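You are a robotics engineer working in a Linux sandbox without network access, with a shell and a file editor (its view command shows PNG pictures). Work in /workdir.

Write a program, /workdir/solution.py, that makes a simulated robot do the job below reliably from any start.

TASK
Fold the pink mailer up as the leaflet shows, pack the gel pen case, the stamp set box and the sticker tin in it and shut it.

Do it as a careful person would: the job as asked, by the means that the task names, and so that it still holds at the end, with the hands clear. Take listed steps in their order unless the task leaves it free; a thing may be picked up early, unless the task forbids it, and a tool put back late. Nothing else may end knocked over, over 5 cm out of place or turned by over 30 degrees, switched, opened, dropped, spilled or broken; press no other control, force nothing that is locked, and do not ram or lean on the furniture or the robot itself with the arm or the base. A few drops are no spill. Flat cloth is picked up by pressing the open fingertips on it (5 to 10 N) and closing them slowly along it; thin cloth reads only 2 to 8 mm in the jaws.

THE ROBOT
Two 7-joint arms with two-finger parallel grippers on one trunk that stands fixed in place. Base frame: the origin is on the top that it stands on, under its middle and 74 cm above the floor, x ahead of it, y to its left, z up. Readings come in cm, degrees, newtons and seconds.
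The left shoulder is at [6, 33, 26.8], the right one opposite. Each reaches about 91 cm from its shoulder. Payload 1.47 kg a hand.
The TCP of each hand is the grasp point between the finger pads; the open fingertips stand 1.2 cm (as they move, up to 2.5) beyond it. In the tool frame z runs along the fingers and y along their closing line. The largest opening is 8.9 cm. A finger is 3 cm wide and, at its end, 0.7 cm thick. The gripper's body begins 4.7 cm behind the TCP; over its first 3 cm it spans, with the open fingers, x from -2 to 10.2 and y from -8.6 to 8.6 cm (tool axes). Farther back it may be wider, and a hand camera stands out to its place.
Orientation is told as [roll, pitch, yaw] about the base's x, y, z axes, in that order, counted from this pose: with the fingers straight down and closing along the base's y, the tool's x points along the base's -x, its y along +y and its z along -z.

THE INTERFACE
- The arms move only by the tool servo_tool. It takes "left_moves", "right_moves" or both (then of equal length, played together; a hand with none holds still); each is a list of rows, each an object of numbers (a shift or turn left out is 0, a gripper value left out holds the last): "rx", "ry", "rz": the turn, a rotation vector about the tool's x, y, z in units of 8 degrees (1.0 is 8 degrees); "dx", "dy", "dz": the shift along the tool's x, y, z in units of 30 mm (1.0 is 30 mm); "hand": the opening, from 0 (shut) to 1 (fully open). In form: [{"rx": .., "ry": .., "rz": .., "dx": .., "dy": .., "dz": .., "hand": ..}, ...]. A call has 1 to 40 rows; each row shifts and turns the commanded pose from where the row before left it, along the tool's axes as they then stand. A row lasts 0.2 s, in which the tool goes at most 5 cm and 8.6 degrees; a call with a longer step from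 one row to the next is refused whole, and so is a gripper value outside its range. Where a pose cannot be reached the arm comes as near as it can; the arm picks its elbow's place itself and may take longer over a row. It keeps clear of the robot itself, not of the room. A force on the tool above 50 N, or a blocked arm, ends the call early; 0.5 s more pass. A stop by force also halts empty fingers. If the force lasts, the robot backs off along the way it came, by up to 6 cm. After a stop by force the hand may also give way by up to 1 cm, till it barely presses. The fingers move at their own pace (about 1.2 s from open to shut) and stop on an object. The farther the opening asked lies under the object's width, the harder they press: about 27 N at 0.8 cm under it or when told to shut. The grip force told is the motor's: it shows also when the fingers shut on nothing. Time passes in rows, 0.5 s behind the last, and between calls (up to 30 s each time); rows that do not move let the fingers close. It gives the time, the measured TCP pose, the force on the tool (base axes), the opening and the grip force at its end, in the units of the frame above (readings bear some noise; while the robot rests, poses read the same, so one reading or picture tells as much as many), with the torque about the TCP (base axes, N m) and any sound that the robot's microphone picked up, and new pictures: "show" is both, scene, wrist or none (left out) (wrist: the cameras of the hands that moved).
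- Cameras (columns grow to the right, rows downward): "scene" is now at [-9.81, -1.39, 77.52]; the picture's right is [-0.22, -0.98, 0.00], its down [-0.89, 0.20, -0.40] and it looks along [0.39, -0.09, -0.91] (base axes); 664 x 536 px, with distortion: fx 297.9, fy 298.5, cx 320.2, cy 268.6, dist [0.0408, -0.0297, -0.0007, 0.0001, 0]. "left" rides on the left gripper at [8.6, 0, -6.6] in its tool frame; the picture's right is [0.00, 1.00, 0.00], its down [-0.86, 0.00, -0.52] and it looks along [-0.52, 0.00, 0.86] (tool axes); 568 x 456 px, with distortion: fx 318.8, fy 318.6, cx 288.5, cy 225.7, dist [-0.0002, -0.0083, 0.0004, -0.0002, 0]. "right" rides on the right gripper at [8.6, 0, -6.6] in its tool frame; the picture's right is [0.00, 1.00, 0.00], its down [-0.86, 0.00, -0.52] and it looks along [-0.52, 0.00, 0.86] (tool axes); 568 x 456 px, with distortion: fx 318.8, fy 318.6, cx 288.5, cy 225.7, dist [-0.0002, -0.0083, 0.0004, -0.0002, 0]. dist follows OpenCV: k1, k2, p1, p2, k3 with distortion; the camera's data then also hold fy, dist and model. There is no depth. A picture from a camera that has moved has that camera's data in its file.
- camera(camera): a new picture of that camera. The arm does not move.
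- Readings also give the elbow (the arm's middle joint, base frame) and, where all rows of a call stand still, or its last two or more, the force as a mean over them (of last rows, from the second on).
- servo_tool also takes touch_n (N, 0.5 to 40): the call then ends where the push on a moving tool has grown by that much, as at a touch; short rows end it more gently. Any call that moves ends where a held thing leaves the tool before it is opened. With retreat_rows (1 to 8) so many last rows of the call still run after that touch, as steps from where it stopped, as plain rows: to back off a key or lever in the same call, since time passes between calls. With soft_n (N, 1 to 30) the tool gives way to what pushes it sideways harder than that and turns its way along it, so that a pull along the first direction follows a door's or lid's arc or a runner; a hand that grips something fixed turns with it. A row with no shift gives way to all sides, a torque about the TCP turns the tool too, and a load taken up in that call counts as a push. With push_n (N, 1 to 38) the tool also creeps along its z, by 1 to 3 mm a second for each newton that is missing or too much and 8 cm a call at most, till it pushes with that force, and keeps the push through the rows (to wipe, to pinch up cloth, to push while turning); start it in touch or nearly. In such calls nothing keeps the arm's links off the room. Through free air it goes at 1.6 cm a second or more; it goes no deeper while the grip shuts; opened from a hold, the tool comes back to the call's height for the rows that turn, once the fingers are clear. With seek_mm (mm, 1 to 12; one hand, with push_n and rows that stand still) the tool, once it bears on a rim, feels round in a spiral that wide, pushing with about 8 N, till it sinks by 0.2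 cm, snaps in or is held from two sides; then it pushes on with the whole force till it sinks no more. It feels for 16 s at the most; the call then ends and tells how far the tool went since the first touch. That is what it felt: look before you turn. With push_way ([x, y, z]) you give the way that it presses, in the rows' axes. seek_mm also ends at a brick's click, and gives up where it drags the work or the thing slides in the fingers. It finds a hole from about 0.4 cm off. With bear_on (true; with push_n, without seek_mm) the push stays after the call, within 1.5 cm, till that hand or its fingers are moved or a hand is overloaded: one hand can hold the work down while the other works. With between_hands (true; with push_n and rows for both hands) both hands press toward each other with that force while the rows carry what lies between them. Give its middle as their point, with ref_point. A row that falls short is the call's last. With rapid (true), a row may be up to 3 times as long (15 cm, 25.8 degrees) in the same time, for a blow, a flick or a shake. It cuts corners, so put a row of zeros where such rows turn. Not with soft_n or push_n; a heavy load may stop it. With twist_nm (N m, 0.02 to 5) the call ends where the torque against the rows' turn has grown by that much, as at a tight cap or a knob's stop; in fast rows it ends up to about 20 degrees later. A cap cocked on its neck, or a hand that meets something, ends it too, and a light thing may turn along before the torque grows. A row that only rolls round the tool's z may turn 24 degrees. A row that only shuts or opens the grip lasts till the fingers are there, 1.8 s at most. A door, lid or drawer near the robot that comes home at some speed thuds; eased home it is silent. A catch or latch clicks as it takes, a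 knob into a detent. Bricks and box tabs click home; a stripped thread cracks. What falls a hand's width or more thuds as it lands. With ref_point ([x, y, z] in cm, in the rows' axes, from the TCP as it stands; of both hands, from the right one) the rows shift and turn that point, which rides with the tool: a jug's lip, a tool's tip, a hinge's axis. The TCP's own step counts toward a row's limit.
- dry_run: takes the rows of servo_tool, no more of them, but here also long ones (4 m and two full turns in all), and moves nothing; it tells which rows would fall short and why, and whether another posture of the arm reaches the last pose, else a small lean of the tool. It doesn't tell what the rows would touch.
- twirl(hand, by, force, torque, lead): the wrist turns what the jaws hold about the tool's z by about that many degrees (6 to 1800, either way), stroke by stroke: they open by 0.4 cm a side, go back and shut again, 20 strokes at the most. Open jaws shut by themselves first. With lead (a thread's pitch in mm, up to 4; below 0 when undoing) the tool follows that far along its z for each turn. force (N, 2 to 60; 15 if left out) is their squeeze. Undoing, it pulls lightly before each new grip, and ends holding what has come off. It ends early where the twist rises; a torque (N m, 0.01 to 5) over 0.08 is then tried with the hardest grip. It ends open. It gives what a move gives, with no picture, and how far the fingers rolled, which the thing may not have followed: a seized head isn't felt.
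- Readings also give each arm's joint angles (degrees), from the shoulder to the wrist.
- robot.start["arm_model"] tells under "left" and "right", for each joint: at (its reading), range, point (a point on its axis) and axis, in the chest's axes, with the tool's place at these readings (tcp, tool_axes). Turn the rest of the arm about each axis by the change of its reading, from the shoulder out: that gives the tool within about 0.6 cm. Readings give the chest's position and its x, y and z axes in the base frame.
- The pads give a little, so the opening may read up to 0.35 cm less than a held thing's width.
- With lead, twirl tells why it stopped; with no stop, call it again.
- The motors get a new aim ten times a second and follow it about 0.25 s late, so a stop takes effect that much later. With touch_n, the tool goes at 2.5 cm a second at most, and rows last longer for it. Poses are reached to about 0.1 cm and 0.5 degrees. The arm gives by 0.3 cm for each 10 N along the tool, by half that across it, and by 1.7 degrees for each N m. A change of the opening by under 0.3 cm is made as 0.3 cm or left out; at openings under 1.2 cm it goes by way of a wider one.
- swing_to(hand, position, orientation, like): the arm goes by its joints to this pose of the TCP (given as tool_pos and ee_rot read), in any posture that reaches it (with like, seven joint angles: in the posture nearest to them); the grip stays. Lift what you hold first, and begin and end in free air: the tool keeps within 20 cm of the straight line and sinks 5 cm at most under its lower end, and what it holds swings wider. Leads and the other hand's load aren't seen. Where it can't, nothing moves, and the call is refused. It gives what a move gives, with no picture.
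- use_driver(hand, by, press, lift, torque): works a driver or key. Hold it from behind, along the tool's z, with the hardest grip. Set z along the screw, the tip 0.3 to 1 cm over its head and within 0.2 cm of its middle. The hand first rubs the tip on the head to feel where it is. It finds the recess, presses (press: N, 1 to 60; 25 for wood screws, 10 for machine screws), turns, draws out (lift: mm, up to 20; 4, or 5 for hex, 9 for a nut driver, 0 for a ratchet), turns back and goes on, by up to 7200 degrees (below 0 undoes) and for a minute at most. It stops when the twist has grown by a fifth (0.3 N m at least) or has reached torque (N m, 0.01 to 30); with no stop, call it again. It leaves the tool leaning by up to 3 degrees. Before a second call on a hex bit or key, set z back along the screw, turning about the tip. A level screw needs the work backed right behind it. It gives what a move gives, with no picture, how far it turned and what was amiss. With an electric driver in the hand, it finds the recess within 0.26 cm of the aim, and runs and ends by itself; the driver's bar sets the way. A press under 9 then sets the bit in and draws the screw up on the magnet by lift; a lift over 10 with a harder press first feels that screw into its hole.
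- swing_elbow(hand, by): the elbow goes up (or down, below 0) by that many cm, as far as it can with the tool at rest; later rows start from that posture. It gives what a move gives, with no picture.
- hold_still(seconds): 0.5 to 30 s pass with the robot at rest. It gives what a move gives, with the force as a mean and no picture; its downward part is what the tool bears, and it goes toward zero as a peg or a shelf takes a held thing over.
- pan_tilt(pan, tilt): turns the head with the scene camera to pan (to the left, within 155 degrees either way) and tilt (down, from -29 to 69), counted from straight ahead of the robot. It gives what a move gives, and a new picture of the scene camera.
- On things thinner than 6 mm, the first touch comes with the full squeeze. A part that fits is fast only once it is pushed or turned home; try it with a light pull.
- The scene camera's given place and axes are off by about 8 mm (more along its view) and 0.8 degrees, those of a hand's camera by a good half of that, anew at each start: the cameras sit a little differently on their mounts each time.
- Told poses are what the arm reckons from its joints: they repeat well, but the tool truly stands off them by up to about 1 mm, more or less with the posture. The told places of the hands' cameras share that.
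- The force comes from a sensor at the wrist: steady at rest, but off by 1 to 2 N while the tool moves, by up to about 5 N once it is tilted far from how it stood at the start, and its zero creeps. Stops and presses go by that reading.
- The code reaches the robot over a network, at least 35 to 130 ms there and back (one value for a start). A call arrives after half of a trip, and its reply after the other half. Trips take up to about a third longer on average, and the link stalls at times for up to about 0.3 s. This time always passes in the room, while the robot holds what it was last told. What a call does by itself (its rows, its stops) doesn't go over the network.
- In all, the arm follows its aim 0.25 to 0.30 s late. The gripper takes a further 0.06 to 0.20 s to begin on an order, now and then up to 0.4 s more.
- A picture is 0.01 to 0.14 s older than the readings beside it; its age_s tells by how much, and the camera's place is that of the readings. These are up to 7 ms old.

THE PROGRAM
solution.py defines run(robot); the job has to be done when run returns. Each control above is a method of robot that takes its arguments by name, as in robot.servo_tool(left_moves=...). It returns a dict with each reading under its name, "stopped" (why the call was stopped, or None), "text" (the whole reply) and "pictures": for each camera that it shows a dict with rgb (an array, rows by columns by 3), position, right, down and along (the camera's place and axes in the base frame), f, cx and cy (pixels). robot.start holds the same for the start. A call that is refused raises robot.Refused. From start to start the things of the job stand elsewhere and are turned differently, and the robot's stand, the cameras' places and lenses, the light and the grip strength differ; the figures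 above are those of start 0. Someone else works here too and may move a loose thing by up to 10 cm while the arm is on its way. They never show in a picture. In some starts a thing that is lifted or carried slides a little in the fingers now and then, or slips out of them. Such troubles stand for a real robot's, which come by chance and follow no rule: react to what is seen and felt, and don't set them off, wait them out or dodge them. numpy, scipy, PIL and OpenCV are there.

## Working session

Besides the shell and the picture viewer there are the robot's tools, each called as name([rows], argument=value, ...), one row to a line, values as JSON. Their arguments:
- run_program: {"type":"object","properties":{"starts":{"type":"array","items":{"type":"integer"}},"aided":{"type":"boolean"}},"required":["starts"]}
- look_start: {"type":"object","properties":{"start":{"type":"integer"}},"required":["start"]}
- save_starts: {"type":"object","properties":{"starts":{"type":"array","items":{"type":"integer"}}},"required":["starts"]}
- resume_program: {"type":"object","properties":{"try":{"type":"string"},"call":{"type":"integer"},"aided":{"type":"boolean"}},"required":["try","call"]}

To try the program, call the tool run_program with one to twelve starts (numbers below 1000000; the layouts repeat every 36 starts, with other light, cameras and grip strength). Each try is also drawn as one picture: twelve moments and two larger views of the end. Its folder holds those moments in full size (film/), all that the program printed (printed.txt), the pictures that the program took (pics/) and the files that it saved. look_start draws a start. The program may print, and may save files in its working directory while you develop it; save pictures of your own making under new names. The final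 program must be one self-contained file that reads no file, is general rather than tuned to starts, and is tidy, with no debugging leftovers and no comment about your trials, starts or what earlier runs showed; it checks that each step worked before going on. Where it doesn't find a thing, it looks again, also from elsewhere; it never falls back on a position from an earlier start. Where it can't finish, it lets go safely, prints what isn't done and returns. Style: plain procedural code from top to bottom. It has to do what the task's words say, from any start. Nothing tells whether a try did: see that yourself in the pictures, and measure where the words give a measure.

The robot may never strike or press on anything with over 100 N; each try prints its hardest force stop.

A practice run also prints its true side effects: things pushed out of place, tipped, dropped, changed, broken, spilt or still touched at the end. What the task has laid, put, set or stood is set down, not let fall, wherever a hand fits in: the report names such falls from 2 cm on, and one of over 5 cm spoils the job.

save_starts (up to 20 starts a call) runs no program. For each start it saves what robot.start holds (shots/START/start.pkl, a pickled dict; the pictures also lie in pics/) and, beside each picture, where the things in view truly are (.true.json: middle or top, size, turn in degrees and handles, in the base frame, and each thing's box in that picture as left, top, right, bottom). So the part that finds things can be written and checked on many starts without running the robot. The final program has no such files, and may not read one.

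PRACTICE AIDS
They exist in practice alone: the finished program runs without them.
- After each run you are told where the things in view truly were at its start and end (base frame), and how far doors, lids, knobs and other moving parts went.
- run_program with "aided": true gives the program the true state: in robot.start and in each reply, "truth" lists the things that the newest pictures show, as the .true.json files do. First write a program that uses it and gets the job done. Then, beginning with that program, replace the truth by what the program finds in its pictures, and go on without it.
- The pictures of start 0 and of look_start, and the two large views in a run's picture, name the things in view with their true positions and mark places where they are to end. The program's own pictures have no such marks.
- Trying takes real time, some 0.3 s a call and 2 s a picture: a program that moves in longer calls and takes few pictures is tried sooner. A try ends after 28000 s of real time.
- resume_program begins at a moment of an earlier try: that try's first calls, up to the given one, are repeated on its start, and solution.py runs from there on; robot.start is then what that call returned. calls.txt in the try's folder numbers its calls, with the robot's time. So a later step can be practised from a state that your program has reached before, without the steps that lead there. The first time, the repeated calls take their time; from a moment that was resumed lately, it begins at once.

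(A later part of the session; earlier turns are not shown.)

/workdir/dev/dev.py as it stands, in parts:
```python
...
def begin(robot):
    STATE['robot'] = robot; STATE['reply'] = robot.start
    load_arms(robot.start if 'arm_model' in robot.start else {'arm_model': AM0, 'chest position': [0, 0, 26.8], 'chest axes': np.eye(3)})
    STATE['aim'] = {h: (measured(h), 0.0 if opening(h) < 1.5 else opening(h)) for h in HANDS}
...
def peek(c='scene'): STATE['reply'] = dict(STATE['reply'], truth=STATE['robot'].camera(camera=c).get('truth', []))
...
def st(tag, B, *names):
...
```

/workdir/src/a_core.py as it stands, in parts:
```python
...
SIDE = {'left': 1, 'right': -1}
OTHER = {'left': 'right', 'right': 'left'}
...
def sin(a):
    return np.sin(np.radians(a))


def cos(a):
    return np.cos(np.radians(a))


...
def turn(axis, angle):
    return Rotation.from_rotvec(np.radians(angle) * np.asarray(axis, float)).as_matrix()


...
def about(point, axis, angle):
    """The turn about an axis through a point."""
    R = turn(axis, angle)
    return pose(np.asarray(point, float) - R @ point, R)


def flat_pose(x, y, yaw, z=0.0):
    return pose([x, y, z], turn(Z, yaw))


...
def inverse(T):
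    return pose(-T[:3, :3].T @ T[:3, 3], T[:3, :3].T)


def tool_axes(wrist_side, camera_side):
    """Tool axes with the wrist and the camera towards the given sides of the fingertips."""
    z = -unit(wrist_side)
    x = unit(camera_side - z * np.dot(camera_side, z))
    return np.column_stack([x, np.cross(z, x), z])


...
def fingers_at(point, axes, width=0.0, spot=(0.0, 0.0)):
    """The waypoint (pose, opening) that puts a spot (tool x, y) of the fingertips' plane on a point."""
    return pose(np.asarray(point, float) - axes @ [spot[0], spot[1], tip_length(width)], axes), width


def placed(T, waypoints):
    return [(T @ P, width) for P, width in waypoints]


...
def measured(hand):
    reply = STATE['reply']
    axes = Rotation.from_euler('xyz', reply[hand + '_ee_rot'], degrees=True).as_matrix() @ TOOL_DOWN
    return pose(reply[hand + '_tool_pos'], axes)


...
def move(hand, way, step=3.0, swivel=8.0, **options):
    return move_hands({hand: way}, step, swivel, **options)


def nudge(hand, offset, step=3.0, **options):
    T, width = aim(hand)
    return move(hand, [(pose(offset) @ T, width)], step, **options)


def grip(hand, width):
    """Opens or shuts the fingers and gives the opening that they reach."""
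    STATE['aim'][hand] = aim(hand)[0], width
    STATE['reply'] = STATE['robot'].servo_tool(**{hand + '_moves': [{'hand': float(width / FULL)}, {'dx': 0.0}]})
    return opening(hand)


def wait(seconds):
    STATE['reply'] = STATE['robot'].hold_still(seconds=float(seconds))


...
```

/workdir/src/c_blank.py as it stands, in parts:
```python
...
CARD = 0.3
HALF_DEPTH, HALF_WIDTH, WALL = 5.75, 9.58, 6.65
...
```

```bash
cd /workdir; cat src/b_arm.py src/c_blank.py; cat dev/dev.py dev/mk.py
```

```text
# ---------------------------------------------------------------- the arms' reach

def load_arms(start):
    chest = pose(start['chest position'], np.array(start['chest axes']).T)
    STATE['arms'] = {}
    for hand in HANDS:
        model = start['arm_model'][hand]
        axes = np.array([unit(a) for a in model['axis']]) @ chest[:3, :3].T
        cross = np.array([np.cross(np.eye(3), a) for a in axes])
        tool = chest @ pose(model['tcp'], Rotation.from_matrix(np.array(model['tool_axes']).T).as_matrix())
        STATE['arms'][hand] = dict(at=np.array(model['at']), range=np.array(model['range']), axes=axes, cross=cross,
                                   cross2=cross @ cross, points=apply(chest, model['point']), tool=tool)


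def forward(hand, angles):
    """The tool's pose and the joints' points and axes at these joint angles."""
    arm = STATE['arms'][hand]
    change = np.radians(angles - arm['at'])[:, None, None]
    turns = np.eye(3) + np.sin(change) * arm['cross'] + (1 - np.cos(change)) * arm['cross2']
    R, p, points, axes = np.eye(3), np.zeros(3), np.empty((7, 3)), np.empty((7, 3))
    for i in range(7):
        points[i], axes[i] = R @ arm['points'][i] + p, R @ arm['axes'][i]
        R = R @ turns[i]
        p = points[i] - R @ arm['points'][i]
    return pose(p, R) @ arm['tool'], points, axes


def solve_joints(hand, T, angles, rounds=40, settle=0):
    """Joint angles near the given ones that reach a pose, or None. The first `settle` rounds also ease the posture."""
    low, high = (STATE['arms'][hand]['range'] + [4, -4]).T
    for k in range(rounds):
        now, points, axes = forward(hand, angles)
        error = np.r_[T[:3, 3] - now[:3, 3], 25 * cv2.Rodrigues(T[:3, :3] @ now[:3, :3].T)[0].ravel()]
        size = np.linalg.norm(error)
        if size < 0.1 and k >= settle:
            return angles
        J = np.vstack([np.cross(axes, now[:3, 3] - points).T, 25 * axes.T])
        J_inv = J.T @ np.linalg.inv(J @ J.T + 2.0 * np.eye(6))
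        change = J_inv @ error * min(1, 12 / (size + 1e-9))
        if k < settle:
            ease = -0.3 * ((2 * angles - low - high) / (high - low)) ** 5 - np.radians(angles) * [0, 0, 0.1, 0, 0.03, 0, 0]
            change += ease - J_inv @ (J @ ease)
        angles = np.clip(angles + np.degrees(change), low, high)
    return None


def posture_for(hand, T):
    """Easy joint angles for a pose, or None."""
    arm = STATE['arms'][hand]
    wrist = apply(T, [0, 0, -25]) - arm['points'][0]
    bearing = np.degrees(np.arctan2(wrist[1], wrist[0])) * np.sign(arm['axes'][0][2])
    found = []
    for twist, bend in ((0, 70), (70, 70), (-70, 70), (0, -20)):
        for roll in (-100, 100):
            angles = solve_joints(hand, T, np.array([bearing, 10, 0, 90, twist, bend, roll], float), 60, 35)
            if angles is not None:
                low, high = arm['range'].T
                strain = np.sum(((2 * angles - low - high) / (high - low)) ** 6) + np.radians(angles) ** 2 @ [0, 0, 0.3, 0, 0.05, 0, 0]
                found.append((strain, tuple(angles)))
    return np.array(min(found)[1]) if found else None


def swing(hand, waypoint):
    """Goes by the joints to a waypoint in free air, in an easy posture."""
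    T, width = waypoint
    angles = posture_for(hand, T)
    if angles is None:
        note('no posture', hand, T[:3, 3])
        return False
    orientation = Rotation.from_matrix(T[:3, :3] @ TOOL_DOWN).as_euler('xyz', degrees=True)
    try:
        STATE['reply'] = STATE['robot'].swing_to(hand=hand, position=T[:3, 3].tolist(), orientation=orientation.tolist(), like=angles.tolist())
    except STATE['robot'].Refused as why:
        note('swing refused', hand, why)
        return False
    if STATE['reply']['stopped'] or pose_gap(measured(hand), T) > 1.0:
        note('swing stopped', STATE['reply']['stopped'])
        take_measured_aim(hand)
        return False
    STATE['aim'][hand] = T, aim(hand)[1]
    return True


# ---------------------------------------------------------------- the mailer
# Its frame lies on the table under the middle of its floor: x to the front wall, y to the left.

CARD = 0.3
HALF_DEPTH, HALF_WIDTH, WALL = 5.75, 9.58, 6.65
EAR_HINGE, WING_HINGE, LID_HINGE, TUCK_HINGE = 9.25, 8.42, -12.49, -23.65


def both_halves(half):
    return half + [(x, -y) for x, y in half[::-1]]


def list_panels():
    """Per panel, as the blank lies flat: its parent, a point of its crease, the way it extends and its outline."""
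    panels = {
        'floor': (None, None, None, both_halves([(5.75, 9.58), (-5.75, 9.58)])),
        'front': ('floor', (5.75, 0), (1, 0), both_halves([(12.4, 9.25), (5.75, 9.25)])),
        'back': ('floor', (-5.75, 0), (-1, 0), both_halves([(-5.75, 9.25), (LID_HINGE, 9.25)])),
        'lid': ('back', (LID_HINGE, 0), (-1, 0), both_halves([(LID_HINGE, 8.42), (TUCK_HINGE, 8.42)])),
        'tuck': ('lid', (TUCK_HINGE, 0), (-1, 0), both_halves([(TUCK_HINGE, 8.0), (-27.7, 8.0), (-29.1, 7.4), (-29.7, 6.0)]))}
    ear = [(6.0, 9.25), (12.1, 9.25), (12.1, 11.7), (10.7, 14.6), (6.0, 14.6)]
    for hand, s in SIDE.items():
        for name, parent, crease, outline in (
                ('front ear', 'front', EAR_HINGE, ear),
                ('back ear', 'back', EAR_HINGE, [(-x, y) for x, y in ear]),
                ('outer', 'floor', 9.58, [(5.9, 9.58), (5.9, 16.28), (-5.9, 16.28), (-5.9, 9.58)]),
                ('top', hand + ' outer', 16.28, [(5.9, 16.28), (5.9, 16.97), (-5.9, 16.97), (-5.9, 16.28)]),
                ('inner', hand + ' top', 16.97, [(5.5, 16.97), (5.25, 23.5), (-5.25, 23.5), (-5.5, 16.97)]),
                ('wing', 'lid', WING_HINGE, [(-12.7, 8.42), (-13.3, 10.3), (-15.0, 12.5), (-17.6, 14.25), (-21.2, 14.25), (-23.0, 8.42)])):
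            panels[hand + ' ' + name] = parent, (0, s * crease), (0, s), [(x, s * y) for x, y in outline]
    return panels


PANELS = list_panels()


def panel_poses(folds):
    """Where each panel has gone from the flat blank, given the creases' angles."""
    poses = {}
    for name, (parent, crease, way, _) in PANELS.items():
        if parent is None:
            poses[name] = np.eye(4)
        elif folds.get(name):
            poses[name] = poses[parent] @ about([*crease, CARD / 2], np.cross([*way, 0], Z), folds[name])
        else:
            poses[name] = poses[parent]
    return poses


import builtins
_log = open('log.txt', 'w')
def note(*a):
    builtins.print(*a, file=_log, flush=True)
def begin(robot):
    STATE['robot'] = robot; STATE['reply'] = robot.start
    load_arms(robot.start if 'arm_model' in robot.start else {'arm_model': AM0, 'chest position': [0, 0, 26.8], 'chest axes': np.eye(3)})
    STATE['aim'] = {h: (measured(h), 0.0 if opening(h) < 1.5 else opening(h)) for h in HANDS}
TRUE = {}
def truth():
    for t in STATE['reply'].get('truth', []): TRUE[t['name']] = t
    return TRUE
def true_box(near=None):
    T = truth(); m = T['pink mailer']; a = (m['yaw']-90+90) % 180-90
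    return flat_pose(m['centre'][0], m['centre'][1], a)
def true_folds():
    out = {}
    for t in STATE['reply'].get('truth', []):
        if 'now' in t:
            n = t['name'][12:].replace('left', '#').replace('right', 'left').replace('#', 'right')
            for a, b in (('front wall', 'front'), ('back wall', 'back'), ('tuck flap', 'tuck'), ('outer wall', 'outer'), ('inner wall', 'inner'), ('wall top', 'top'), ('lid wing', 'wing')): n = n.replace(a, b)
            out[n] = t['now']
    return out
def peek(c='scene'): STATE['reply'] = dict(STATE['reply'], truth=STATE['robot'].camera(camera=c).get('truth', []))
CALLS = [0]
def st(tag, B, *names):
    r = STATE['reply']; s = f'{tag} t{r["time"]:.0f}'
    for h in HANDS:
        p = apply(inverse(B)@measured(h), [0, 0, tip_length(opening(h))]); f = B[:3, :3].T@force(h)
        s += f' {h[0].upper()}({p[0]:.1f} {p[1]:.1f} {p[2]:.2f} w{opening(h):.1f} F {f[0]:.0f} {f[1]:.0f} {f[2]:.0f})'
    f = true_folds(); s += ' '+' '.join(f'{"".join(w[0] for w in k.split()) if " " in k else k}={v:.0f}' for k, v in f.items() if (abs(v) > 1.5 and not names) or any(n in k for n in names))
    m = next((t for t in r.get('truth', []) if t['name'] == 'pink mailer'), None)
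    if m: c = apply(inverse(B), m['centre']); s += f' box({c[0]:.1f} {c[1]:.1f} {c[2]:.1f} y{(m["yaw"]-90-yaw_of(B)+90)%180-90:.0f} t{m["tilt"]})'
    note(s, *[l for l in r['text'].split('\n') if 'sound' in l or 'hear' in l or 'click' in l])
AM0 = {'left': {'at': [28.54, -0.39, 4.26, 113.45, 0.03, 66.97, -147.25], 'range': [[-175.0, 175.0], [-116.0, 118.0], [-175.0, 175.0], [-3.0, 181.0], [-175.0, 175.0], [-95.0, 178.0], [-175.0, 175.0]], 'point': [[6.0, 33.0, 0.0], [6.0, 33.0, 0.0], [5.82, 33.1, 29.3], [10.24, 30.25, 29.34], [39.28, 11.54, 23.06], [39.28, 11.54, 23.06], [45.66, 7.42, 13.35]], 'axis': [[0.0, 0.0, -1.0], [0.4778, 0.8785, 0.0], [0.006, -0.0033, -1.0], [0.5418, 0.8405, 0.0005], [-0.7735, 0.4983, 0.3917], [0.5416, 0.8407, 0.0], [0.0005, -0.0003, 1.0]], 'slides': [False, False, False, False, False, False, False], 'tcp': [45.65, 7.43, -1.63], 'tool_axes': [[-1.0, 0.0008, 0.0005], [0.0008, 1.0, 0.0002], [-0.0005, 0.0003, -1.0]]}, 'right': {'at': [83.06, -34.81, -74.51, 118.07, -34.63, 75.37, -158.36], 'range': [[-175.0, 175.0], [-116.0, 118.0], [-175.0, 175.0], [-3.0, 181.0], [-175.0, 175.0], [-95.0, 178.0], [-175.0, 175.0]], 'point': [[6.0, -33.0, 0.0], [6.0, -33.0, 0.0], [3.98, -49.6, 24.06], [9.14, -49.07, 24.86], [43.08, -40.38, 22.41], [43.08, -40.38, 22.41], [50.15, -37.58, 12.71]], 'axis': [[0.0, 0.0, 1.0], [-0.9927, 0.1208, 0.0], [-0.069, -0.5666, 0.8211], [-0.1696, 0.8177, 0.5501], [0.8999, 0.356, -0.2519], [-0.3679, 0.9299, 0.0], [0.0007, 0.0003, -1.0]], 'slides': [False, False, False, False, False, False, False], 'tcp': [50.16, -37.58, -2.27], 'tool_axes': [[-1.0, 0.0009, -0.0007], [0.0009, 1.0, 0.0003], [0.0007, 0.0003, -1.0]]}}
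# mk.py files... : joins src and experiment files into solution.py, with a table that tells the saved starts apart (experiments only)
import sys, glob, pickle, os, numpy as np
cache = pickle.load(open('keys.pkl', 'rb')) if os.path.exists('keys.pkl') else {}
src = ''.join(open(f).read() for f in sorted(glob.glob('../src/*.py'))+['dev.py']+sys.argv[1:])
if 'which(' in src: src += '''
KEYS = %r
def which(robot):
    im = robot.start['pictures']['scene']['rgb']; k = np.r_[im[:268].mean((0, 1)), im[268:].mean((0, 1))]
    return min(KEYS, key=lambda n: np.abs(k-KEYS[n]).sum())
''' % cache
open('../solution.py', 'w').write(src); compile(src, 'solution.py', 'exec')
```

```bash
cd /workdir/dev; cat f1.py f3.py f4.py geo.py
```

```text
def pad_at(u, v, z, tilt, width=FULL, lean=0.0):
    axes = turn(Y, tilt) @ tool_axes(Z - lean * Y, -Y)
    return fingers_at([u, v, z], axes, width, (0, width / 2 * np.sign(axes[0, 1])))
def wall_grip(s, v=4.0, lean=0.27, z=3.0):
    T, _ = fingers_at([HALF_DEPTH, s * v, z], tool_axes(Z + s * lean * Y, s * Y), CARD)
    return T
def held_pose(G, front=90.0, pitch=0.0):
    return about([-HALF_DEPTH, 0, CARD / 2], -Y, pitch) @ about([HALF_DEPTH, 0, CARD / 2], -Y, front - 90) @ G
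def stage_a(B):
    h = 'right'; v = -4.0
    axes = tool_axes(Z + 0.6 * Y, Y)
    swing('left', placed(B, [fingers_at([-1, 4.5, 6], axes)])[0])
    swing(h, placed(B, [pad_at(13.4, v, 7, 3)])[0])
    move_hands({'left': placed(B, [fingers_at([-1, 4.5, 0.6], axes, 0, (1.4, 0))]), h: placed(B, [pad_at(13.0, v, 0.6, 3)])}, step=1.0)
    grip('left', 0)
    press_down('left', 27); peek(); B = true_box(); st('held', B)
    move(h, placed(B, [pad_at(12.8, v, -0.08, 3)]), 0.25); st('down', B)
    move(h, placed(B, [pad_at(11.5, v, -0.08, 3)]), 0.25); st('pushed', B)
    move(h, placed(B, [pad_at(5.75 + 6.65 * cos(a) - 1.1, v, 6.65 * sin(a) - 0.3, 3) for a in (10, 20, 30, 40)])); st('lifted', B)
    move(h, placed(B, [pad_at(13.5, v, 4, 3), pad_at(13.5, v, 2, 15), pad_at(13, v, 0.25, 15)])); st('back', B)
    way = []
    for a in [8, 16, 24, 32, 42, 52, 64, 76, 88]:
        e = np.array([5.75 + 0.15 * sin(a), 0.15 - 0.15 * cos(a)]) + 6.65 * np.array([cos(a), sin(a)])
        tilt = np.interp(a, [64, 88], [15, 0]); k = np.interp(a, [32, 50], [0.5, 0.1]); lag = np.interp(a, [8, 42, 88], [0.7, 0.9, 3.6])
        way.append(pad_at(e[0] - k - lag * sin(tilt) / cos(tilt), v, max(0.25, e[1] - lag), tilt, lean=np.interp(a, [52, 88], [0, 0.27])))
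    move(h, placed(B, way[:4])); st('32', B); move(h, placed(B, way[4:])); st('88', B)
    G = wall_grip(-1)
    move(h, placed(B, [pad_at(6.0, v, 3.0, 0, 1.5, 0.27)]), 0.5); move(h, [(B @ G, 0.0)], 0.5); grip(h, 0); st('pinched', B)
    nudge('left', 2 * Z, 1.0); st('free', B)
    return B, G
def stage_b(B, G, top=138, hold=10):
    h = 'right'
    axes = tool_axes(Z + 0.6 * Y - 0.6 * X, Y)
    move('left', placed(B, [fingers_at([-10.5, 5, 3], axes), fingers_at([-10.5, 5, 0.6], axes, 0, (1.4, -0.3))]))
    press_down('left', 15); peek(); st('held', B)
    at = lambda a, dz=0: (B @ shift(z=-dz) @ held_pose(G, 90 - a + 5 * min(1, a / 45), a), 0.0)
    move(h, [at(a, np.interp(a, [60, 90], [0, 0.15])) for a in np.linspace(0, 105, 12)[1:]]); peek(); st('105', B)
    move('left', placed(B, [fingers_at([-11, 5.5, 2], axes), fingers_at([-14, 17, 20], tool_axes(Z + 0.3 * Y, Y)), fingers_at([-5, 24, 24], tool_axes(Z, Y))])); st('left', B)
    move(h, [at(a, 0.15) for a in (113, 121)]); st('121', B)
    move(h, [at(a, 0.15) for a in (126, 130)]); st('130', B)
    move(h, [at(a, 0.1) for a in (134, top)]); peek(); st('top', B)
    wait(hold); st('waited', B)
    move(h, [at(a) for a in np.linspace(top, 0, 15)[1:]]); peek(); st('down', B)
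def run(robot):
    begin(robot); B = true_box()
    B, G = stage_a(B)
    B = flat_pose(40, -19, -10)
    move('left', [(shift(z=3) @ aim('left')[0], 0)])
    move('right', [(B @ G, 0.0)], 2.0, 5.0); peek(); st('station', B)
    stage_b(B, G)
def peg(s, u, v, z, out, ahead):
    return fingers_at([u, s * v, z], tool_axes(Z + s * out * Y + ahead * X, s * Y))
def ears(B, h):
    s = SIDE[h]; P = lambda *rows: placed(B, [peg(s, *r) for r in rows])
    move(h, P((8.2, 14, 12, .45, -.1), (8.2, 14, 3, .45, -.1), (5, 13.8, 3, .45, -.1), (2.4, 12.3, 3, .45, -.1), (1.4, 9.8, 3, .45, -.1), (1.9, 7.8, 3, .45, -.1), (3.5, 6.6, 3, .45, -.1)))
    wait(3); peek(); st('front ear', B)
    move(h, P((2.0, 7.2, 3, .45, -.1), (1.0, 10, 3.5, .45, -.1), (0, 16, 5, .5, -.1), (-2, 20.5, 5, .55, -.1), (-9.5, 20.5, 5, .55, -.1), (-9.5, 14.6, 2.6, .55, -.1)))
    peek(); st('behind', B)
    move(h, P((-5.5, 14.3, 2.6, .55, 0), (-2.2, 12.9, 2.6, .5, .2), (-1.0, 10.4, 2.6, .45, .35))); peek(); st('90', B)
    move(h, P((-1.5, 7.8, 2.6, .45, .4), (-2.8, 6.3, 2.6, .45, .4), (-4.0, 5.8, 2.6, .45, .4))); wait(3); peek(); st('back ear', B)
    move(h, P((-2.2, 6.3, 2.6, .45, .4), (-1, 7.3, 4, .45, .4), (0, 9, 9, .45, .3), (0, 18, 11, .5, 0))); peek(); st('out', B)
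    move(h, P((-14, 19, 13, .55, -.1), (-14, 13.6, 13, .55, -.1), (-5.8, 13.6, 13.5, .55, -.1))); peek(); st('upright', B)
    move(h, P((-9, 13.6, 13.5, .55, -.1), (-9, 19, 13.5, .55, -.1))); peek(); st('free', B)
def roller(s, v, z, lean, width, u=0.5):
    axes = tool_axes(Z * cos(lean) + s * Y * sin(lean), X)
    return fingers_at([u, s * v, z], axes, width, (0, -s * np.sign(axes[1, 1]) * width / 2))
def side(B, h, G):
    s = SIDE[h]; o = OTHER[h]; P = lambda *rows: placed(B, [roller(s, *r) for r in rows])
    move(h, P((26, 10, 30, 1.3)))
    move(o, [(B @ about([0, -s * HALF_WIDTH, 0], s * X, 7) @ G, 0.0)], 1.0, 3); peek(); st('rocked', B)
    move(h, P((25, 3, 45, 1.3), (21.8, 2.3, 45, 1.3)), 1.5); st('under', B)
    move(o, [(B @ G, 0.0)], 1.0, 3); peek(); st('level', B)
    move(h, P(*[(9.7 + 12.3 * cos(a), 12.3 * sin(a), 45, np.interp(a, [10, 85], [1.3, 5.5])) for a in (25, 40, 55, 70, 85)]), 2.0); peek(); st('up', B)
    move(h, P((8.6, 11.7, 45, 5.5), (7.0, 10.6, 43, 5.5), (5.85, 9.4, 40, 5.5)), 1.0); peek(); st('b60', B)
    move(h, P((5.1, 7.6, 30, 5.5), (4.85, 4.9, 22, 5.5)), 1.0); peek(); st('b120', B)
    move(h, P((4.5, 2.9, 10, 5.5), (5.0, 2.2, 0, 4.8)), 0.7); peek(); st('b140', B)
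    move(h, P(*[(9.78 - w, 2.2, 0, w) for w in np.arange(4.4, 1.2, -0.4)])); peek(); st('b170', B)
    move(h, P((8.7, 2.2, 0, 1.1))); grip(h, 0); wait(1); peek(); st('squeezed', B)
    grip(h, 3); nudge(h, 9 * Z); peek(); st('free', B)
def run(robot):
    begin(robot); B = flat_pose(39.9, -19.3, -10); G = inverse(B) @ measured('right')
    ears(B, 'left'); side(B, 'left', G)
def finger(s, point, lean=52, back=0.0):
    return fingers_at(np.asarray(point) * [1, s, 1], turn(Z, s * back) @ tool_axes(Z * cos(lean) + s * Y * sin(lean), X))
EAR_SWEEP = [(-2.6, 13.3), (1.0, 13.1), (3.5, 11.6), (5.2, 9.6), (5.0, 7.5), (4.0, 5.9), (2.9, 5.2)]
def ear_spot(end, inside, v, wall, up):
    return [end * (HALF_DEPTH + up * cos(wall) - inside * sin(wall)), v, CARD / 2 + up * sin(wall) + max(0, inside - 1.5) * cos(wall)]
def ears(B, h):
    s = SIDE[h]; P = lambda pts, **k: placed(B, [finger(s, p, **k) for p in pts])
    move(h, P([(8.4, 16, 10)]))
    move(h, P([ear_spot(1, e, v, 90, 3) for e, v in EAR_SWEEP])); wait(3); peek(); st('front ear', B)
    move(h, P([(1.0, 6, 3), (0, 9, 3.5), (0, 12, 5), (-1, 17.5, 4), (-9.5, 17.5, 3)]))
    way = [ear_spot(-1, e, v, 70, 1.5) for e, v in [(-3.3, 13.3)] + EAR_SWEEP[1:]]
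    move(h, P(way[:1])); peek(); st('behind', B)
    for w in way[1:]:
        move(h, P([w])); st(' .', B, 'back', 'left wing')
    wait(3); peek(); st('back ear', B)
    move(h, P([(-1.5, 6, 2.5), (-0.3, 8, 4), (0, 12, 7), (-1, 17.5, 10)])); peek(); st('out', B)
    move(h, P([(-15, 17.5, 12), (-15, 12.8, 12), (-7.0, 12.8, 13.5)])); peek(); st('upright', B)
    move(h, P([(-11, 12.8, 13.5), (-11, 17, 13.5)])); peek(); st('free', B)
def run(robot):
    begin(robot); B = flat_pose(39.9, -19.3, -10); G = inverse(B) @ measured('right')
    ears(B, 'left'); side(B, 'left', G)
# design-time collision checks and drawings
import sys; sys.path.insert(0,'/workdir/dev')
import numpy as np, cv2, pickle
def note(*a): print(*a)
for f in ['a_core','b_arm','c_blank']: exec(open(f'/workdir/src/{f}.py').read())
def boxpts(lo,hi,d=0.5):
    g=[np.linspace(a,b,max(2,int(abs(b-a)/d)+1)) for a,b in zip(lo,hi)]
    P=np.stack(np.meshgrid(*g,indexing='ij'),-1); m=np.ones(P.shape[:3],bool); m[1:-1,1:-1,1:-1]=False
    return P[m]
def rod(a,b,hx,r):
    out=[]
    for t in np.linspace(0,1,10):
        c=np.array(a)*(1-t)+np.array(b)*t
        for an in range(0,360,45):
            for x in (-hx,0,hx): out.append([x,c[0]+r*cos(an),c[1]+r*sin(an)])
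    return np.array(out)
def hand_parts(w):
    t=tip_length(w); parts={}
    for s in (1,-1):
        m=np.array([1,s,1]); k='+' if s>0 else '-'
        parts['tip'+k]=boxpts([-1.5,w/2,t-1],[1.5,w/2+.65,t],.3)*m
        parts['fin'+k]=np.vstack([boxpts([-1.5,w/2,t-4.5],[1.5,w/2+.65,t-1]),boxpts([-.8,w/2,t-4.5],[.8,w/2+1.4,t-1])])*m
        o=(w/2+2.6,t-6.1); b=(3.5,-9.1); mid=((o[0]+b[0])/2+1.4*(o[1]-b[1])/5.5,(o[1]+b[1])/2-1.4*(o[0]-b[0])/5.5)
        parts['kn'+k]=np.vstack([rod((w/2+1.1,t-4.6),o,1.2,.7),rod(o,mid,1.0,.75),rod(mid,b,1,.75),rod((w/2+1.1,t-4.6),(2,-7.6),1.5,.6)])*m
    parts['palm']=np.vstack([boxpts([-2,-2.5,-7.7],[2,2.5,-4.7]),boxpts([-3.75,-4.6,-15],[3.75,4.6,-7.7],.8)])
    parts['box']=boxpts([-6,-2,-12.6],[-3.75,2,-8.6],.8)
    parts['cam']=np.vstack([boxpts([7,-2.3,-9],[10.7,2.3,-4.7]),boxpts([3,-2,-12],[9,2,-8],.8)])
    parts['wrist']=boxpts([-4.3,-4.3,-28],[4.3,4.3,-15],1)
    return parts
def poly_dist(P,poly):
    poly=np.array(poly,float); a=poly; b=np.roll(poly,-1,0); e=b-a
    d=P[:,None,:2]-a; t=np.clip((d*e).sum(-1)/(e*e).sum(-1),0,1); dist=np.linalg.norm(d-t[...,None]*e,axis=-1).min(1)
    cr=e[:,0]*d[...,1]-e[:,1]*d[...,0]; ins=(cr>=0).all(1)|(cr<=0).all(1)
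    dz=np.abs(P[:,2]-.15)-.15
    return np.where(ins,dz,np.hypot(dist,np.maximum(dz,0)))
def clearance(wp,folds,B=np.eye(4),lim=1.0,other=None):
    out={}; pp=panel_poses(folds)
    for k,P in hand_parts(wp[1]).items():
        W=apply(wp[0],P)
        if W[:,2].min()<lim: out[k,'table']=W[:,2].min()
        for n,T in pp.items():
            d=poly_dist(apply(inverse(B@T),W),PANELS[n][3]).min()
            if d<lim: out[k,n]=d
        if other is not None:
            from scipy.spatial import cKDTree
            O=cKDTree(np.vstack([apply(other[0],Q) for Q in hand_parts(other[1]).values()])); d=O.query(W)[0].min()
            if d<lim+2: out[k,'hand']=d
    return ' '.join(f'{a}/{b}={d:.1f}' for (a,b),d in out.items())
def draw(wps,folds,B=np.eye(4),az=30,el=30,s=9,size=(420,380),c=(0,3,8)):
    im=np.full((size[1],size[0],3),235,np.uint8); e=np.array([cos(az)*cos(el),sin(az)*cos(el),sin(el)]); r=np.array([-sin(az),cos(az),0]); u=np.cross(e,r)
    pr=lambda P:np.stack([size[0]/2+s*(P-c)@r,size[1]/2-s*(P-c)@u],-1)
    items=[]
    for n,T in panel_poses(folds).items():
        P=apply(B@T,[(x,y,.15) for x,y in PANELS[n][3]]); cv2.polylines(im,[pr(P).astype(np.int32)],True,(80,60,200),1,cv2.LINE_AA)
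    for wp,col in zip(wps,[(0,0,0),(160,90,0)]):
        for k,P in hand_parts(wp[1]).items():
            cv2.polylines(im,[cv2.convexHull(pr(apply(wp[0],P)).astype(np.int32))],True,col,1,cv2.LINE_AA)
    return im
```

```bash
cd /workdir; cat runs/029_start37/log.txt; cat runs/029_start37/calls.txt | cut -c1-110 | tail -45; ls runs/029_start37 runs/029_start37/pics | head -80; cat dev/mont.py
```

```text
front ear t72 L(2.8 5.2 3.14 w0.0 F -1 0 0) R(5.8 -3.8 3.07 w0.3 F 2 0 1) lfe=163 front=89 back=68 box(0.0 0.0 0.2 y0 t1)
behind t76 L(-9.4 13.2 1.58 w0.0 F 0 -0 0) R(5.7 -3.7 3.06 w0.3 F 1 1 1) front=89 back=68 lfe=93 box(0.0 0.0 0.2 y0 t1)
 . t77 L(-5.4 13.0 1.53 w0.0 F -2 -0 -0) R(5.9 -3.8 3.06 w0.3 F 3 0 1) lbe=29 lw=0 back=83 rbe=0 box(0.1 0.0 0.2 y-1 t1)
 . t78 L(-3.0 11.6 2.27 w0.0 F -1 1 0) R(5.7 -3.7 3.04 w0.3 F 2 -0 1) lbe=67 lw=0 back=83 rbe=0 box(0.0 0.0 0.2 y0 t0)
 . t78 L(-1.5 9.6 2.80 w0.0 F -1 1 -0) R(5.8 -3.7 3.05 w0.3 F 1 -0 1) lbe=91 lw=0 back=83 rbe=0 box(0.0 0.0 0.2 y0 t0)
 . t79 L(-1.6 7.5 2.85 w0.0 F 0 1 1) R(5.7 -3.7 3.07 w0.3 F 1 -0 1) lbe=124 lw=0 back=82 box(-0.1 -0.0 0.2 y0 t0)
 . t80 L(-2.5 5.8 2.48 w0.0 F 0 1 1) R(5.7 -3.7 3.06 w0.3 F 1 -0 1) lbe=148 back=77 lw=0 box(-0.1 -0.0 0.2 y0 t0)
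 . t81 L(-3.5 5.2 2.10 w0.0 F 1 0 0) R(5.7 -3.7 3.07 w0.3 F 1 -0 1) lbe=163 back=71 lw=-0 box(-0.1 -0.0 0.2 y0 t0)
back ear t84 L(-3.5 5.2 2.09 w0.0 F 1 0 1) R(5.7 -3.7 3.07 w0.3 F 1 -0 1) lbe=163 front=89 lfe=93 back=71 box(-0.1 -0.0 0.2 y0 t0)
out t86 L(-1.0 17.5 9.97 w0.0 F -0 -0 0) R(5.7 -3.7 3.05 w0.3 F 1 0 1) front=89 lfe=75 lbe=93 back=71 box(-0.1 -0.0 0.2 y0 t0)
upright t89 L(-7.0 12.8 13.56 w0.0 F -1 -0 0) R(5.7 -3.7 3.05 w0.3 F 1 0 1) front=89 lw=2 back=92 lbe=93 lfe=75 box(0.0 0.0 0.2 y0 t0)
free t90 L(-11.0 17.0 13.58 w0.0 F -0 -0 0) R(5.7 -3.7 3.07 w0.3 F 1 0 1) front=89 back=80 lfe=75 lbe=93 box(-0.1 -0.0 0.2 y0 t0)
rocked t93 L(0.5 26.6 9.74 w1.3 F -0 -0 0) R(5.8 -4.2 3.92 w0.3 F 2 2 5) front=90 ro=2 back=80 rt=3 lfe=75 lbe=93 box(0.0 -0.2 1.5 y0 t6)
under t96 L(0.5 22.5 1.82 w1.4 F -1 3 1) R(5.9 -4.5 3.72 w0.3 F 2 -4 2) front=90 ro=2 lo=-2 back=80 rt=3 lfe=75 box(0.1 -0.6 1.3 y0 t5)
level t97 L(0.5 22.4 1.84 w1.4 F -1 3 0) R(5.8 -3.9 3.05 w0.3 F 1 -3 1) li=5 front=90 lt=5 lo=6 back=79 lfe=75 lbe=93 box(0.0 -0.2 0.3 y0 t1)
up t100 L(0.5 12.7 10.31 w5.5 F -1 1 0) R(5.8 -3.8 3.07 w0.3 F 2 -2 2) front=89 li=13 lt=72 lfe=77 lbe=93 lo=19 back=78 box(0.0 0.0 0.2 y0 t1)
b60 t102 L(0.5 7.9 7.68 w5.5 F -0 1 1) R(5.7 -3.7 3.03 w0.3 F 1 -1 1) front=90 li=10 lfe=89 lbe=93 lo=17 lt=124 back=78 box(-0.1 -0.0 0.2 y0 t0)
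b120 t103 L(0.5 7.4 3.91 w5.5 F -0 0 1) R(5.8 -3.7 3.04 w0.3 F 1 0 1) lfe=97 front=90 lbe=96 li=8 lo=3 lt=150 back=78 box(0.0 0.0 0.2 y0 t0)
b140 t105 L(0.5 7.4 2.26 w4.8 F -1 1 1) R(5.8 -3.7 3.04 w0.3 F 1 -0 1) lfe=103 front=90 lbe=101 li=8 lo=4 lt=156 back=78 box(0.0 0.0 0.2 y0 t0)
b170 t107 L(0.5 8.9 2.29 w1.6 F 0 -1 1) R(5.8 -3.7 3.04 w0.3 F 1 1 1) lfe=101 lbe=99 front=90 li=8 lt=156 back=78 box(0.0 0.0 0.2 y0 t0)
squeezed t112 L(0.5 9.1 2.41 w0.4 F -1 -2 3) R(5.7 -3.7 3.01 w0.3 F 1 2 0) lfe=93 lbe=93 front=89 li=43 lt=123 back=78 box(-0.0 0.1 0.2 y-1 t0)
free t115 L(0.5 9.2 11.23 w3.0 F 0 -0 -0) R(5.8 -3.7 3.05 w0.3 F 1 0 1) front=89 lfe=93 lbe=93 li=21 back=77 lo=5 lt=91 box(0.0 0.0 0.2 y0 t1)
39 62.6 s camera
40 65.8 s servo_tool
41 68.4 s servo_tool
42 72.0 s hold_still
43 72.0 s camera
44 74.6 s servo_tool
45 75.6 s servo_tool
46 75.7 s camera
47 76.7 s servo_tool
48 77.5 s servo_tool
49 78.2 s servo_tool
50 79.2 s servo_tool
51 80.0 s servo_tool
52 80.8 s servo_tool
53 84.3 s hold_still
54 84.4 s camera
55 86.4 s servo_tool
56 86.4 s camera
57 89.0 s servo_tool
58 89.1 s camera
59 90.5 s servo_tool
60 90.5 s camera
61 92.1 s servo_tool
62 93.3 s servo_tool
63 93.4 s camera
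64 95.8 s servo_tool
65 97.0 s servo_tool
66 97.0 s camera
67 99.7 s servo_tool
68 99.7 s camera
69 101.7 s servo_tool
70 101.8 s camera
71 103.4 s servo_tool
72 103.4 s camera
73 105.0 s servo_tool
74 105.1 s camera
75 107.3 s servo_tool
76 107.3 s camera
77 108.7 s servo_tool
78 110.6 s servo_tool
79 112.2 s hold_still
80 112.2 s camera
81 113.6 s servo_tool
82 114.8 s servo_tool
83 114.9 s camera
runs/029_start37:
calls.txt
film
film.png
log.txt
pics
printed.txt
solution.py

runs/029_start37/pics:
052_scene.json
052_scene.png
057_scene.json
057_scene.png
060_scene.json
060_scene.png
069_scene.json
069_scene.png
071_scene.json
071_scene.png
073_scene.json
073_scene.png
075_scene.json
075_scene.png
078_scene.json
078_scene.png
081_scene.json
081_scene.png
083_scene.json
083_scene.png
085_scene.json
085_scene.png
087_scene.json
087_scene.png
089_scene.json
089_scene.png
091_scene.json
091_scene.png
095_scene.json
095_scene.png
098_scene.json
098_scene.png
import sys
from PIL import Image, ImageDraw
# mont.py out cols scale files...
out, cols, sc = sys.argv[1], int(sys.argv[2]), float(sys.argv[3])
ims = [Image.open(f).convert('RGB') for f in sys.argv[4:]]
ims = [i.resize((int(i.width*sc), int(i.height*sc)), Image.LANCZOS) for i in ims]
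w, h = max(i.width for i in ims), max(i.height for i in ims)
W = Image.new('RGB', (w*cols, h*((len(ims)+cols-1)//cols)))
for k, (i, f) in enumerate(zip(ims, sys.argv[4:])):
    ImageDraw.Draw(i).text((3, 3), f.split('/')[-1], fill=(255, 255, 0)); W.paste(i, ((k % cols)*w, (k//cols)*h))
W.save(out)
```

View /workdir/start0/pics/000_scene.png

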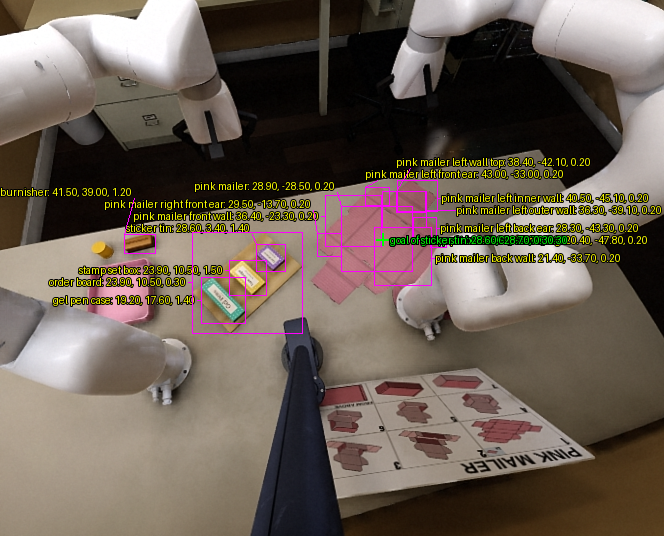

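```bash
cd /workdir; python3 -c "
from PIL import Image
import glob
fs=['runs/029_start37/pics/%s_scene.png'%n for n in ('075','078','083','085')]
W=Image.new('RGB',(1200,900))
for k,f in enumerate(fs):
    im=Image.open(f); W.paste(im.crop((212,150,452,330)).resize((600,450),Image.LANCZOS),((k%2)*600,(k//2)*450))
W.save('v/a.png')"; ls runs/029_start37/film; ls v
```

```text
00_63s.png
01_68s.png
02_72s.png
03_81s.png
04_86s.png
05_91s.png
06_93s.png
07_100s.png
08_103s.png
09_107s.png
10_112s.png
11_115s.png
a.png
b.png
```

View /workdir/runs/029_start37/film.png

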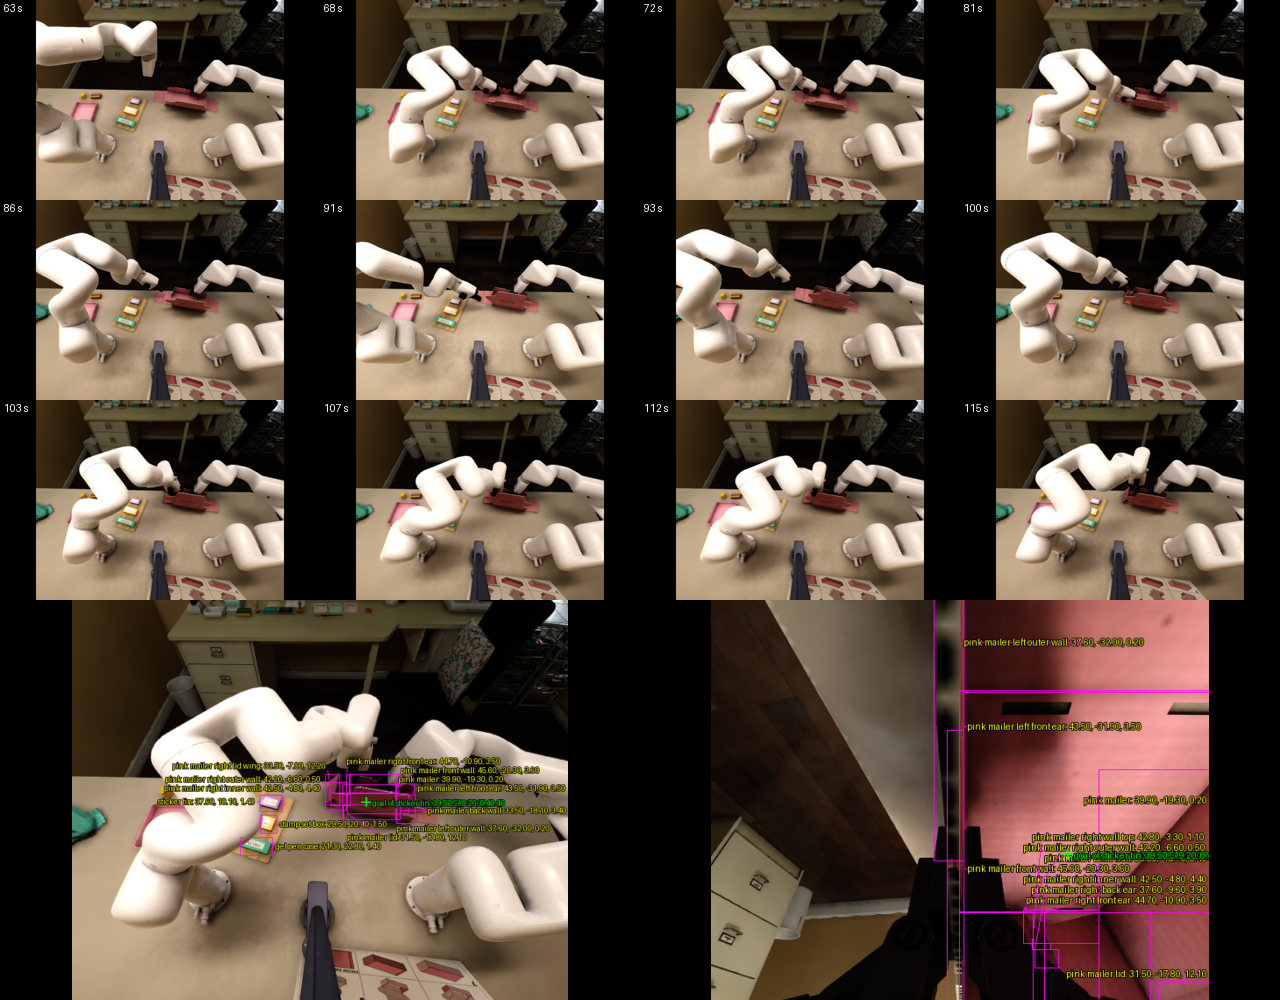

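```bash
cd /workdir/dev; cat > f5.py <<'E'
def roller(s, v, z, lean, width, u=0.5):
    axes = tool_axes(Z * cos(lean) + s * Y * sin(lean), X)
    return fingers_at([u, s * v, z], axes, width, (0, -s * np.sign(axes[1, 1]) * width / 2))
def finger(s, point, lean=52, back=0.0):
    return fingers_at(np.asarray(point) * [1, s, 1], turn(Z, s * back) @ tool_axes(Z * cos(lean) + s * Y * sin(lean), X))
EAR_SWEEP = [(-2.6, 13.3), (1.0, 13.1), (3.5, 11.6), (5.2, 9.6), (5.0, 7.5), (4.0, 5.9), (2.9, 5.2)]
def ear_spot(end, inside, v, wall, up):
    return [end * (HALF_DEPTH + up * cos(wall) - inside * sin(wall)), v, CARD / 2 + up * sin(wall) + max(0, inside - 1.5) * cos(wall)]
def ears(B, h):
    s = SIDE[h]; P = lambda pts, **k: placed(B, [finger(s, p, **k) for p in pts])
    move(h, P([(8.4, 16, 10)]))
    move(h, P([ear_spot(1, e, v, 90, 3) for e, v in EAR_SWEEP])); wait(3); peek(); st('front ear', B)
    move(h, P([(1.0, 6, 3), (0, 9, 3.5), (0, 12, 5), (-1, 17.5, 4), (-9.5, 17.5, 3)]))
    way = [ear_spot(-1, e, v, 70, 1.5) for e, v in [(-3.3, 13.3)] + EAR_SWEEP[1:]]
    move(h, P(way[:1])); peek(); st('behind', B)
    move(h, P(way[1:]))
    wait(3); peek(); st('back ear', B)
    move(h, P([(-2.2, 5.4, 3), (-1.5, 5.4, 9), (-1, 17.5, 11)])); peek(); st('out', B)
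    move(h, P([(-15, 17.5, 12), (-15, 12.8, 12), (-6.0, 12.8, 13.5)])); peek(); st('upright', B)
    move(h, P([(-11, 12.8, 13.5), (-11, 17, 13.5)])); peek(); st('free', B)
def side(B, h, G):
    s = SIDE[h]; o = OTHER[h]; P = lambda *rows: placed(B, [roller(s, *r) for r in rows])
    move(h, P((26, 10, 45, 0)))
    move(o, [(B @ about([0, -s * HALF_WIDTH, 0], s * X, 12) @ G, 0.0)], 1.0, 3); peek(); st('rocked', B)
    move(h, P((25, 1.5, 50, 0), (21.8, 1.5, 50, 0)), 1.5); st('under', B)
    move(o, [(B @ G, 0.0)], 1.0, 3); peek(); st('level', B)
    for a in (25, 40, 55, 70, 85):
        move(h, P((9.7 + 12.3 * cos(a), 12.3 * sin(a), 45, np.interp(a, [10, 85], [0, 5.5]))), 2.0); peek(); st('up', B)
    move(h, P((8.6, 11.7, 45, 5.5), (7.0, 10.6, 43, 5.5), (5.85, 9.4, 40, 5.5)), 1.0); peek(); st('b60', B)
    move(h, P((5.1, 7.6, 30, 5.5), (4.85, 4.9, 22, 5.5)), 1.0); peek(); st('b120', B)
    move(h, P((4.5, 2.9, 10, 5.5), (5.0, 2.2, 0, 4.8)), 0.7); peek(); st('b140', B)
    move(h, P(*[(9.78 - w, 2.2, 0, w) for w in np.arange(4.4, 1.2, -0.4)])); peek(); st('b170', B)
    move(h, P((8.7, 2.2, 0, 1.1))); grip(h, 0); wait(1); peek(); st('squeezed', B)
    grip(h, 3); nudge(h, 9 * Z); peek(); st('free', B)
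def run(robot):
    begin(robot); B = flat_pose(39.9, -19.3, -10); G = inverse(B) @ measured('right')
    ears(B, 'left'); side(B, 'left', G)
E
python3 mk.py f1.py f5.py
```

```text
(no output)
```

resume_program(try="025_start37", call=39, aided=true)

```text
start 37: the program ran to its end; ended at 115 s after 47 calls; force stops 0; side effects: order box front is still touched; picture: runs/030_start37/film.png
truly, at the start (base frame, cm): pink mailer middle [34.3, -18.9, 0.2], turned 84.0 degrees; gel pen case middle [21.3, 22.8, 1.4], turned 74.0 degrees; pink mailer inside top [33.9, -18.8, 0.3], turned 84.0 degrees; stamp set box middle [29.5, 20.4, 1.5], turned 74.0 degrees; sticker tin middle [37.6, 18.1, 1.4], turned 74.0 degrees; order board middle [29.5, 20.4, 0.3], turned 74.0 degrees; pink mailer right inner wall middle [36.6, 1.2, 0.2], turned to 0.0 degrees (shut 90.0, open 0.0); pink mailer right outer wall middle [35.8, -6.0, 0.2], turned to -0.0 degrees (shut 90.0, open 0.0); pink mailer right front ear middle [44.5, -8.2, 0.2], turned to -0.0 degrees (shut 90.0, open 0.0); pink mailer right wall top middle [36.2, -2.4, 0.2], turned to 0.0 degrees (shut 90.0, open 0.0); pink mailer front wall middle [43.3, -19.9, 0.2], turned to 0.0 degrees (shut 90.0, open 0.0); pink mailer right back ear middle [26.7, -6.2, 0.2], turned to 0.0 degrees (shut 90.0, open 0.0); pink mailer back wall middle [25.2, -17.9, 0.2], turned to -0.0 degrees (shut 90.0, open 0.0); pink mailer right lid wing middle [17.6, -6.0, 0.2], turned to 0.0 degrees (shut 90.0, open 0.0); pink mailer left front ear middle [41.9, -31.6, 0.2], turned to -0.0 degrees (shut 90.0, open 0.0); pink mailer left outer wall middle [32.8, -31.8, 0.2], turned to -0.0 degrees (shut 90.0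, open 0.0)
truly, at the end (base frame, cm): pink mailer middle [39.9, -19.3, 0.4], turned 80.0 degrees; gel pen case middle [21.3, 22.8, 1.4], turned 74.0 degrees; pink mailer inside top [39.5, -19.2, 0.5], turned 80.0 degrees; stamp set box middle [29.5, 20.4, 1.5], turned 74.0 degrees; sticker tin middle [37.6, 18.1, 1.4], turned 74.0 degrees; pink mailer front wall middle [45.6, -20.2, 3.7], turned to 88.9 degrees (shut 90.0, open 0.0); pink mailer right inner wall middle [41.7, -8.5, 7.6], turned to 68.0 degrees (shut 90.0, open 0.0); pink mailer left front ear middle [43.5, -31.9, 3.8], turned to 0.0 degrees (shut 90.0, open 0.0); pink mailer right lid wing middle [33.9, -6.9, 12.2], turned to 1.3 degrees (shut 90.0, open 0.0); pink mailer right wall top middle [42.2, -5.6, 5.7], turned to 34.6 degrees (shut 90.0, open 0.0); pink mailer right front ear middle [44.7, -10.7, 3.5], turned to 89.7 degrees (shut 90.0, open 0.0); pink mailer right back ear middle [37.7, -9.4, 3.8], turned to 88.0 degrees (shut 90.0, open 0.0); pink mailer right outer wall middle [41.9, -7.7, 2.8], turned to 51.3 degrees (shut 90.0, open 0.0); pink mailer left outer wall middle [37.6, -32.0, 0.6], turned to 0.4 degrees (shut 90.0, open 0.0); pink mailer lid middle [32.0, -17.7, 12.4], turned to 0.7 degrees (shut 90.0, open 0.0); pink mailer back wall middle [33.6, -18.1, 3.6], turned to 79.4 degrees (shut 90.0, open 0.0)
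truly, parts that move: pink mailer right inner wall turns from 90 (shut) to 0 (open) degrees: 0 at the start, 0 to 123.4 on the way, 68 at the end; pink mailer right outer wall turns from 90 (shut) to 0 (open) degrees: -0 at the start, -0.4 to 90.5 on the way, 51.3 at the end; pink mailer right front ear turns from 90 (shut) to 0 (open) degrees: -0 at the start, -1 to 163.5 on the way, 89.7 at the end; pink mailer right wall top turns from 90 (shut) to 0 (open) degrees: 0 at the start, 0 to 69.2 on the way, 34.6 at the end; pink mailer front wall turns from 90 (shut) to 0 (open) degrees: 0 at the start, 0 to 90 on the way, 88.9 at the end; pink mailer right back ear turns from 90 (shut) to 0 (open) degrees: 0 at the start, 0 to 161.3 on the way, 88 at the end; pink mailer back wall turns from 90 (shut) to 0 (open) degrees: -0 at the start, -0 to 92.4 on the way, 79.4 at the end; pink mailer right lid wing turns from 90 (shut) to 0 (open) degrees: 0 at the start, 0 to 6.3 on the way, 1.3 at the end
```

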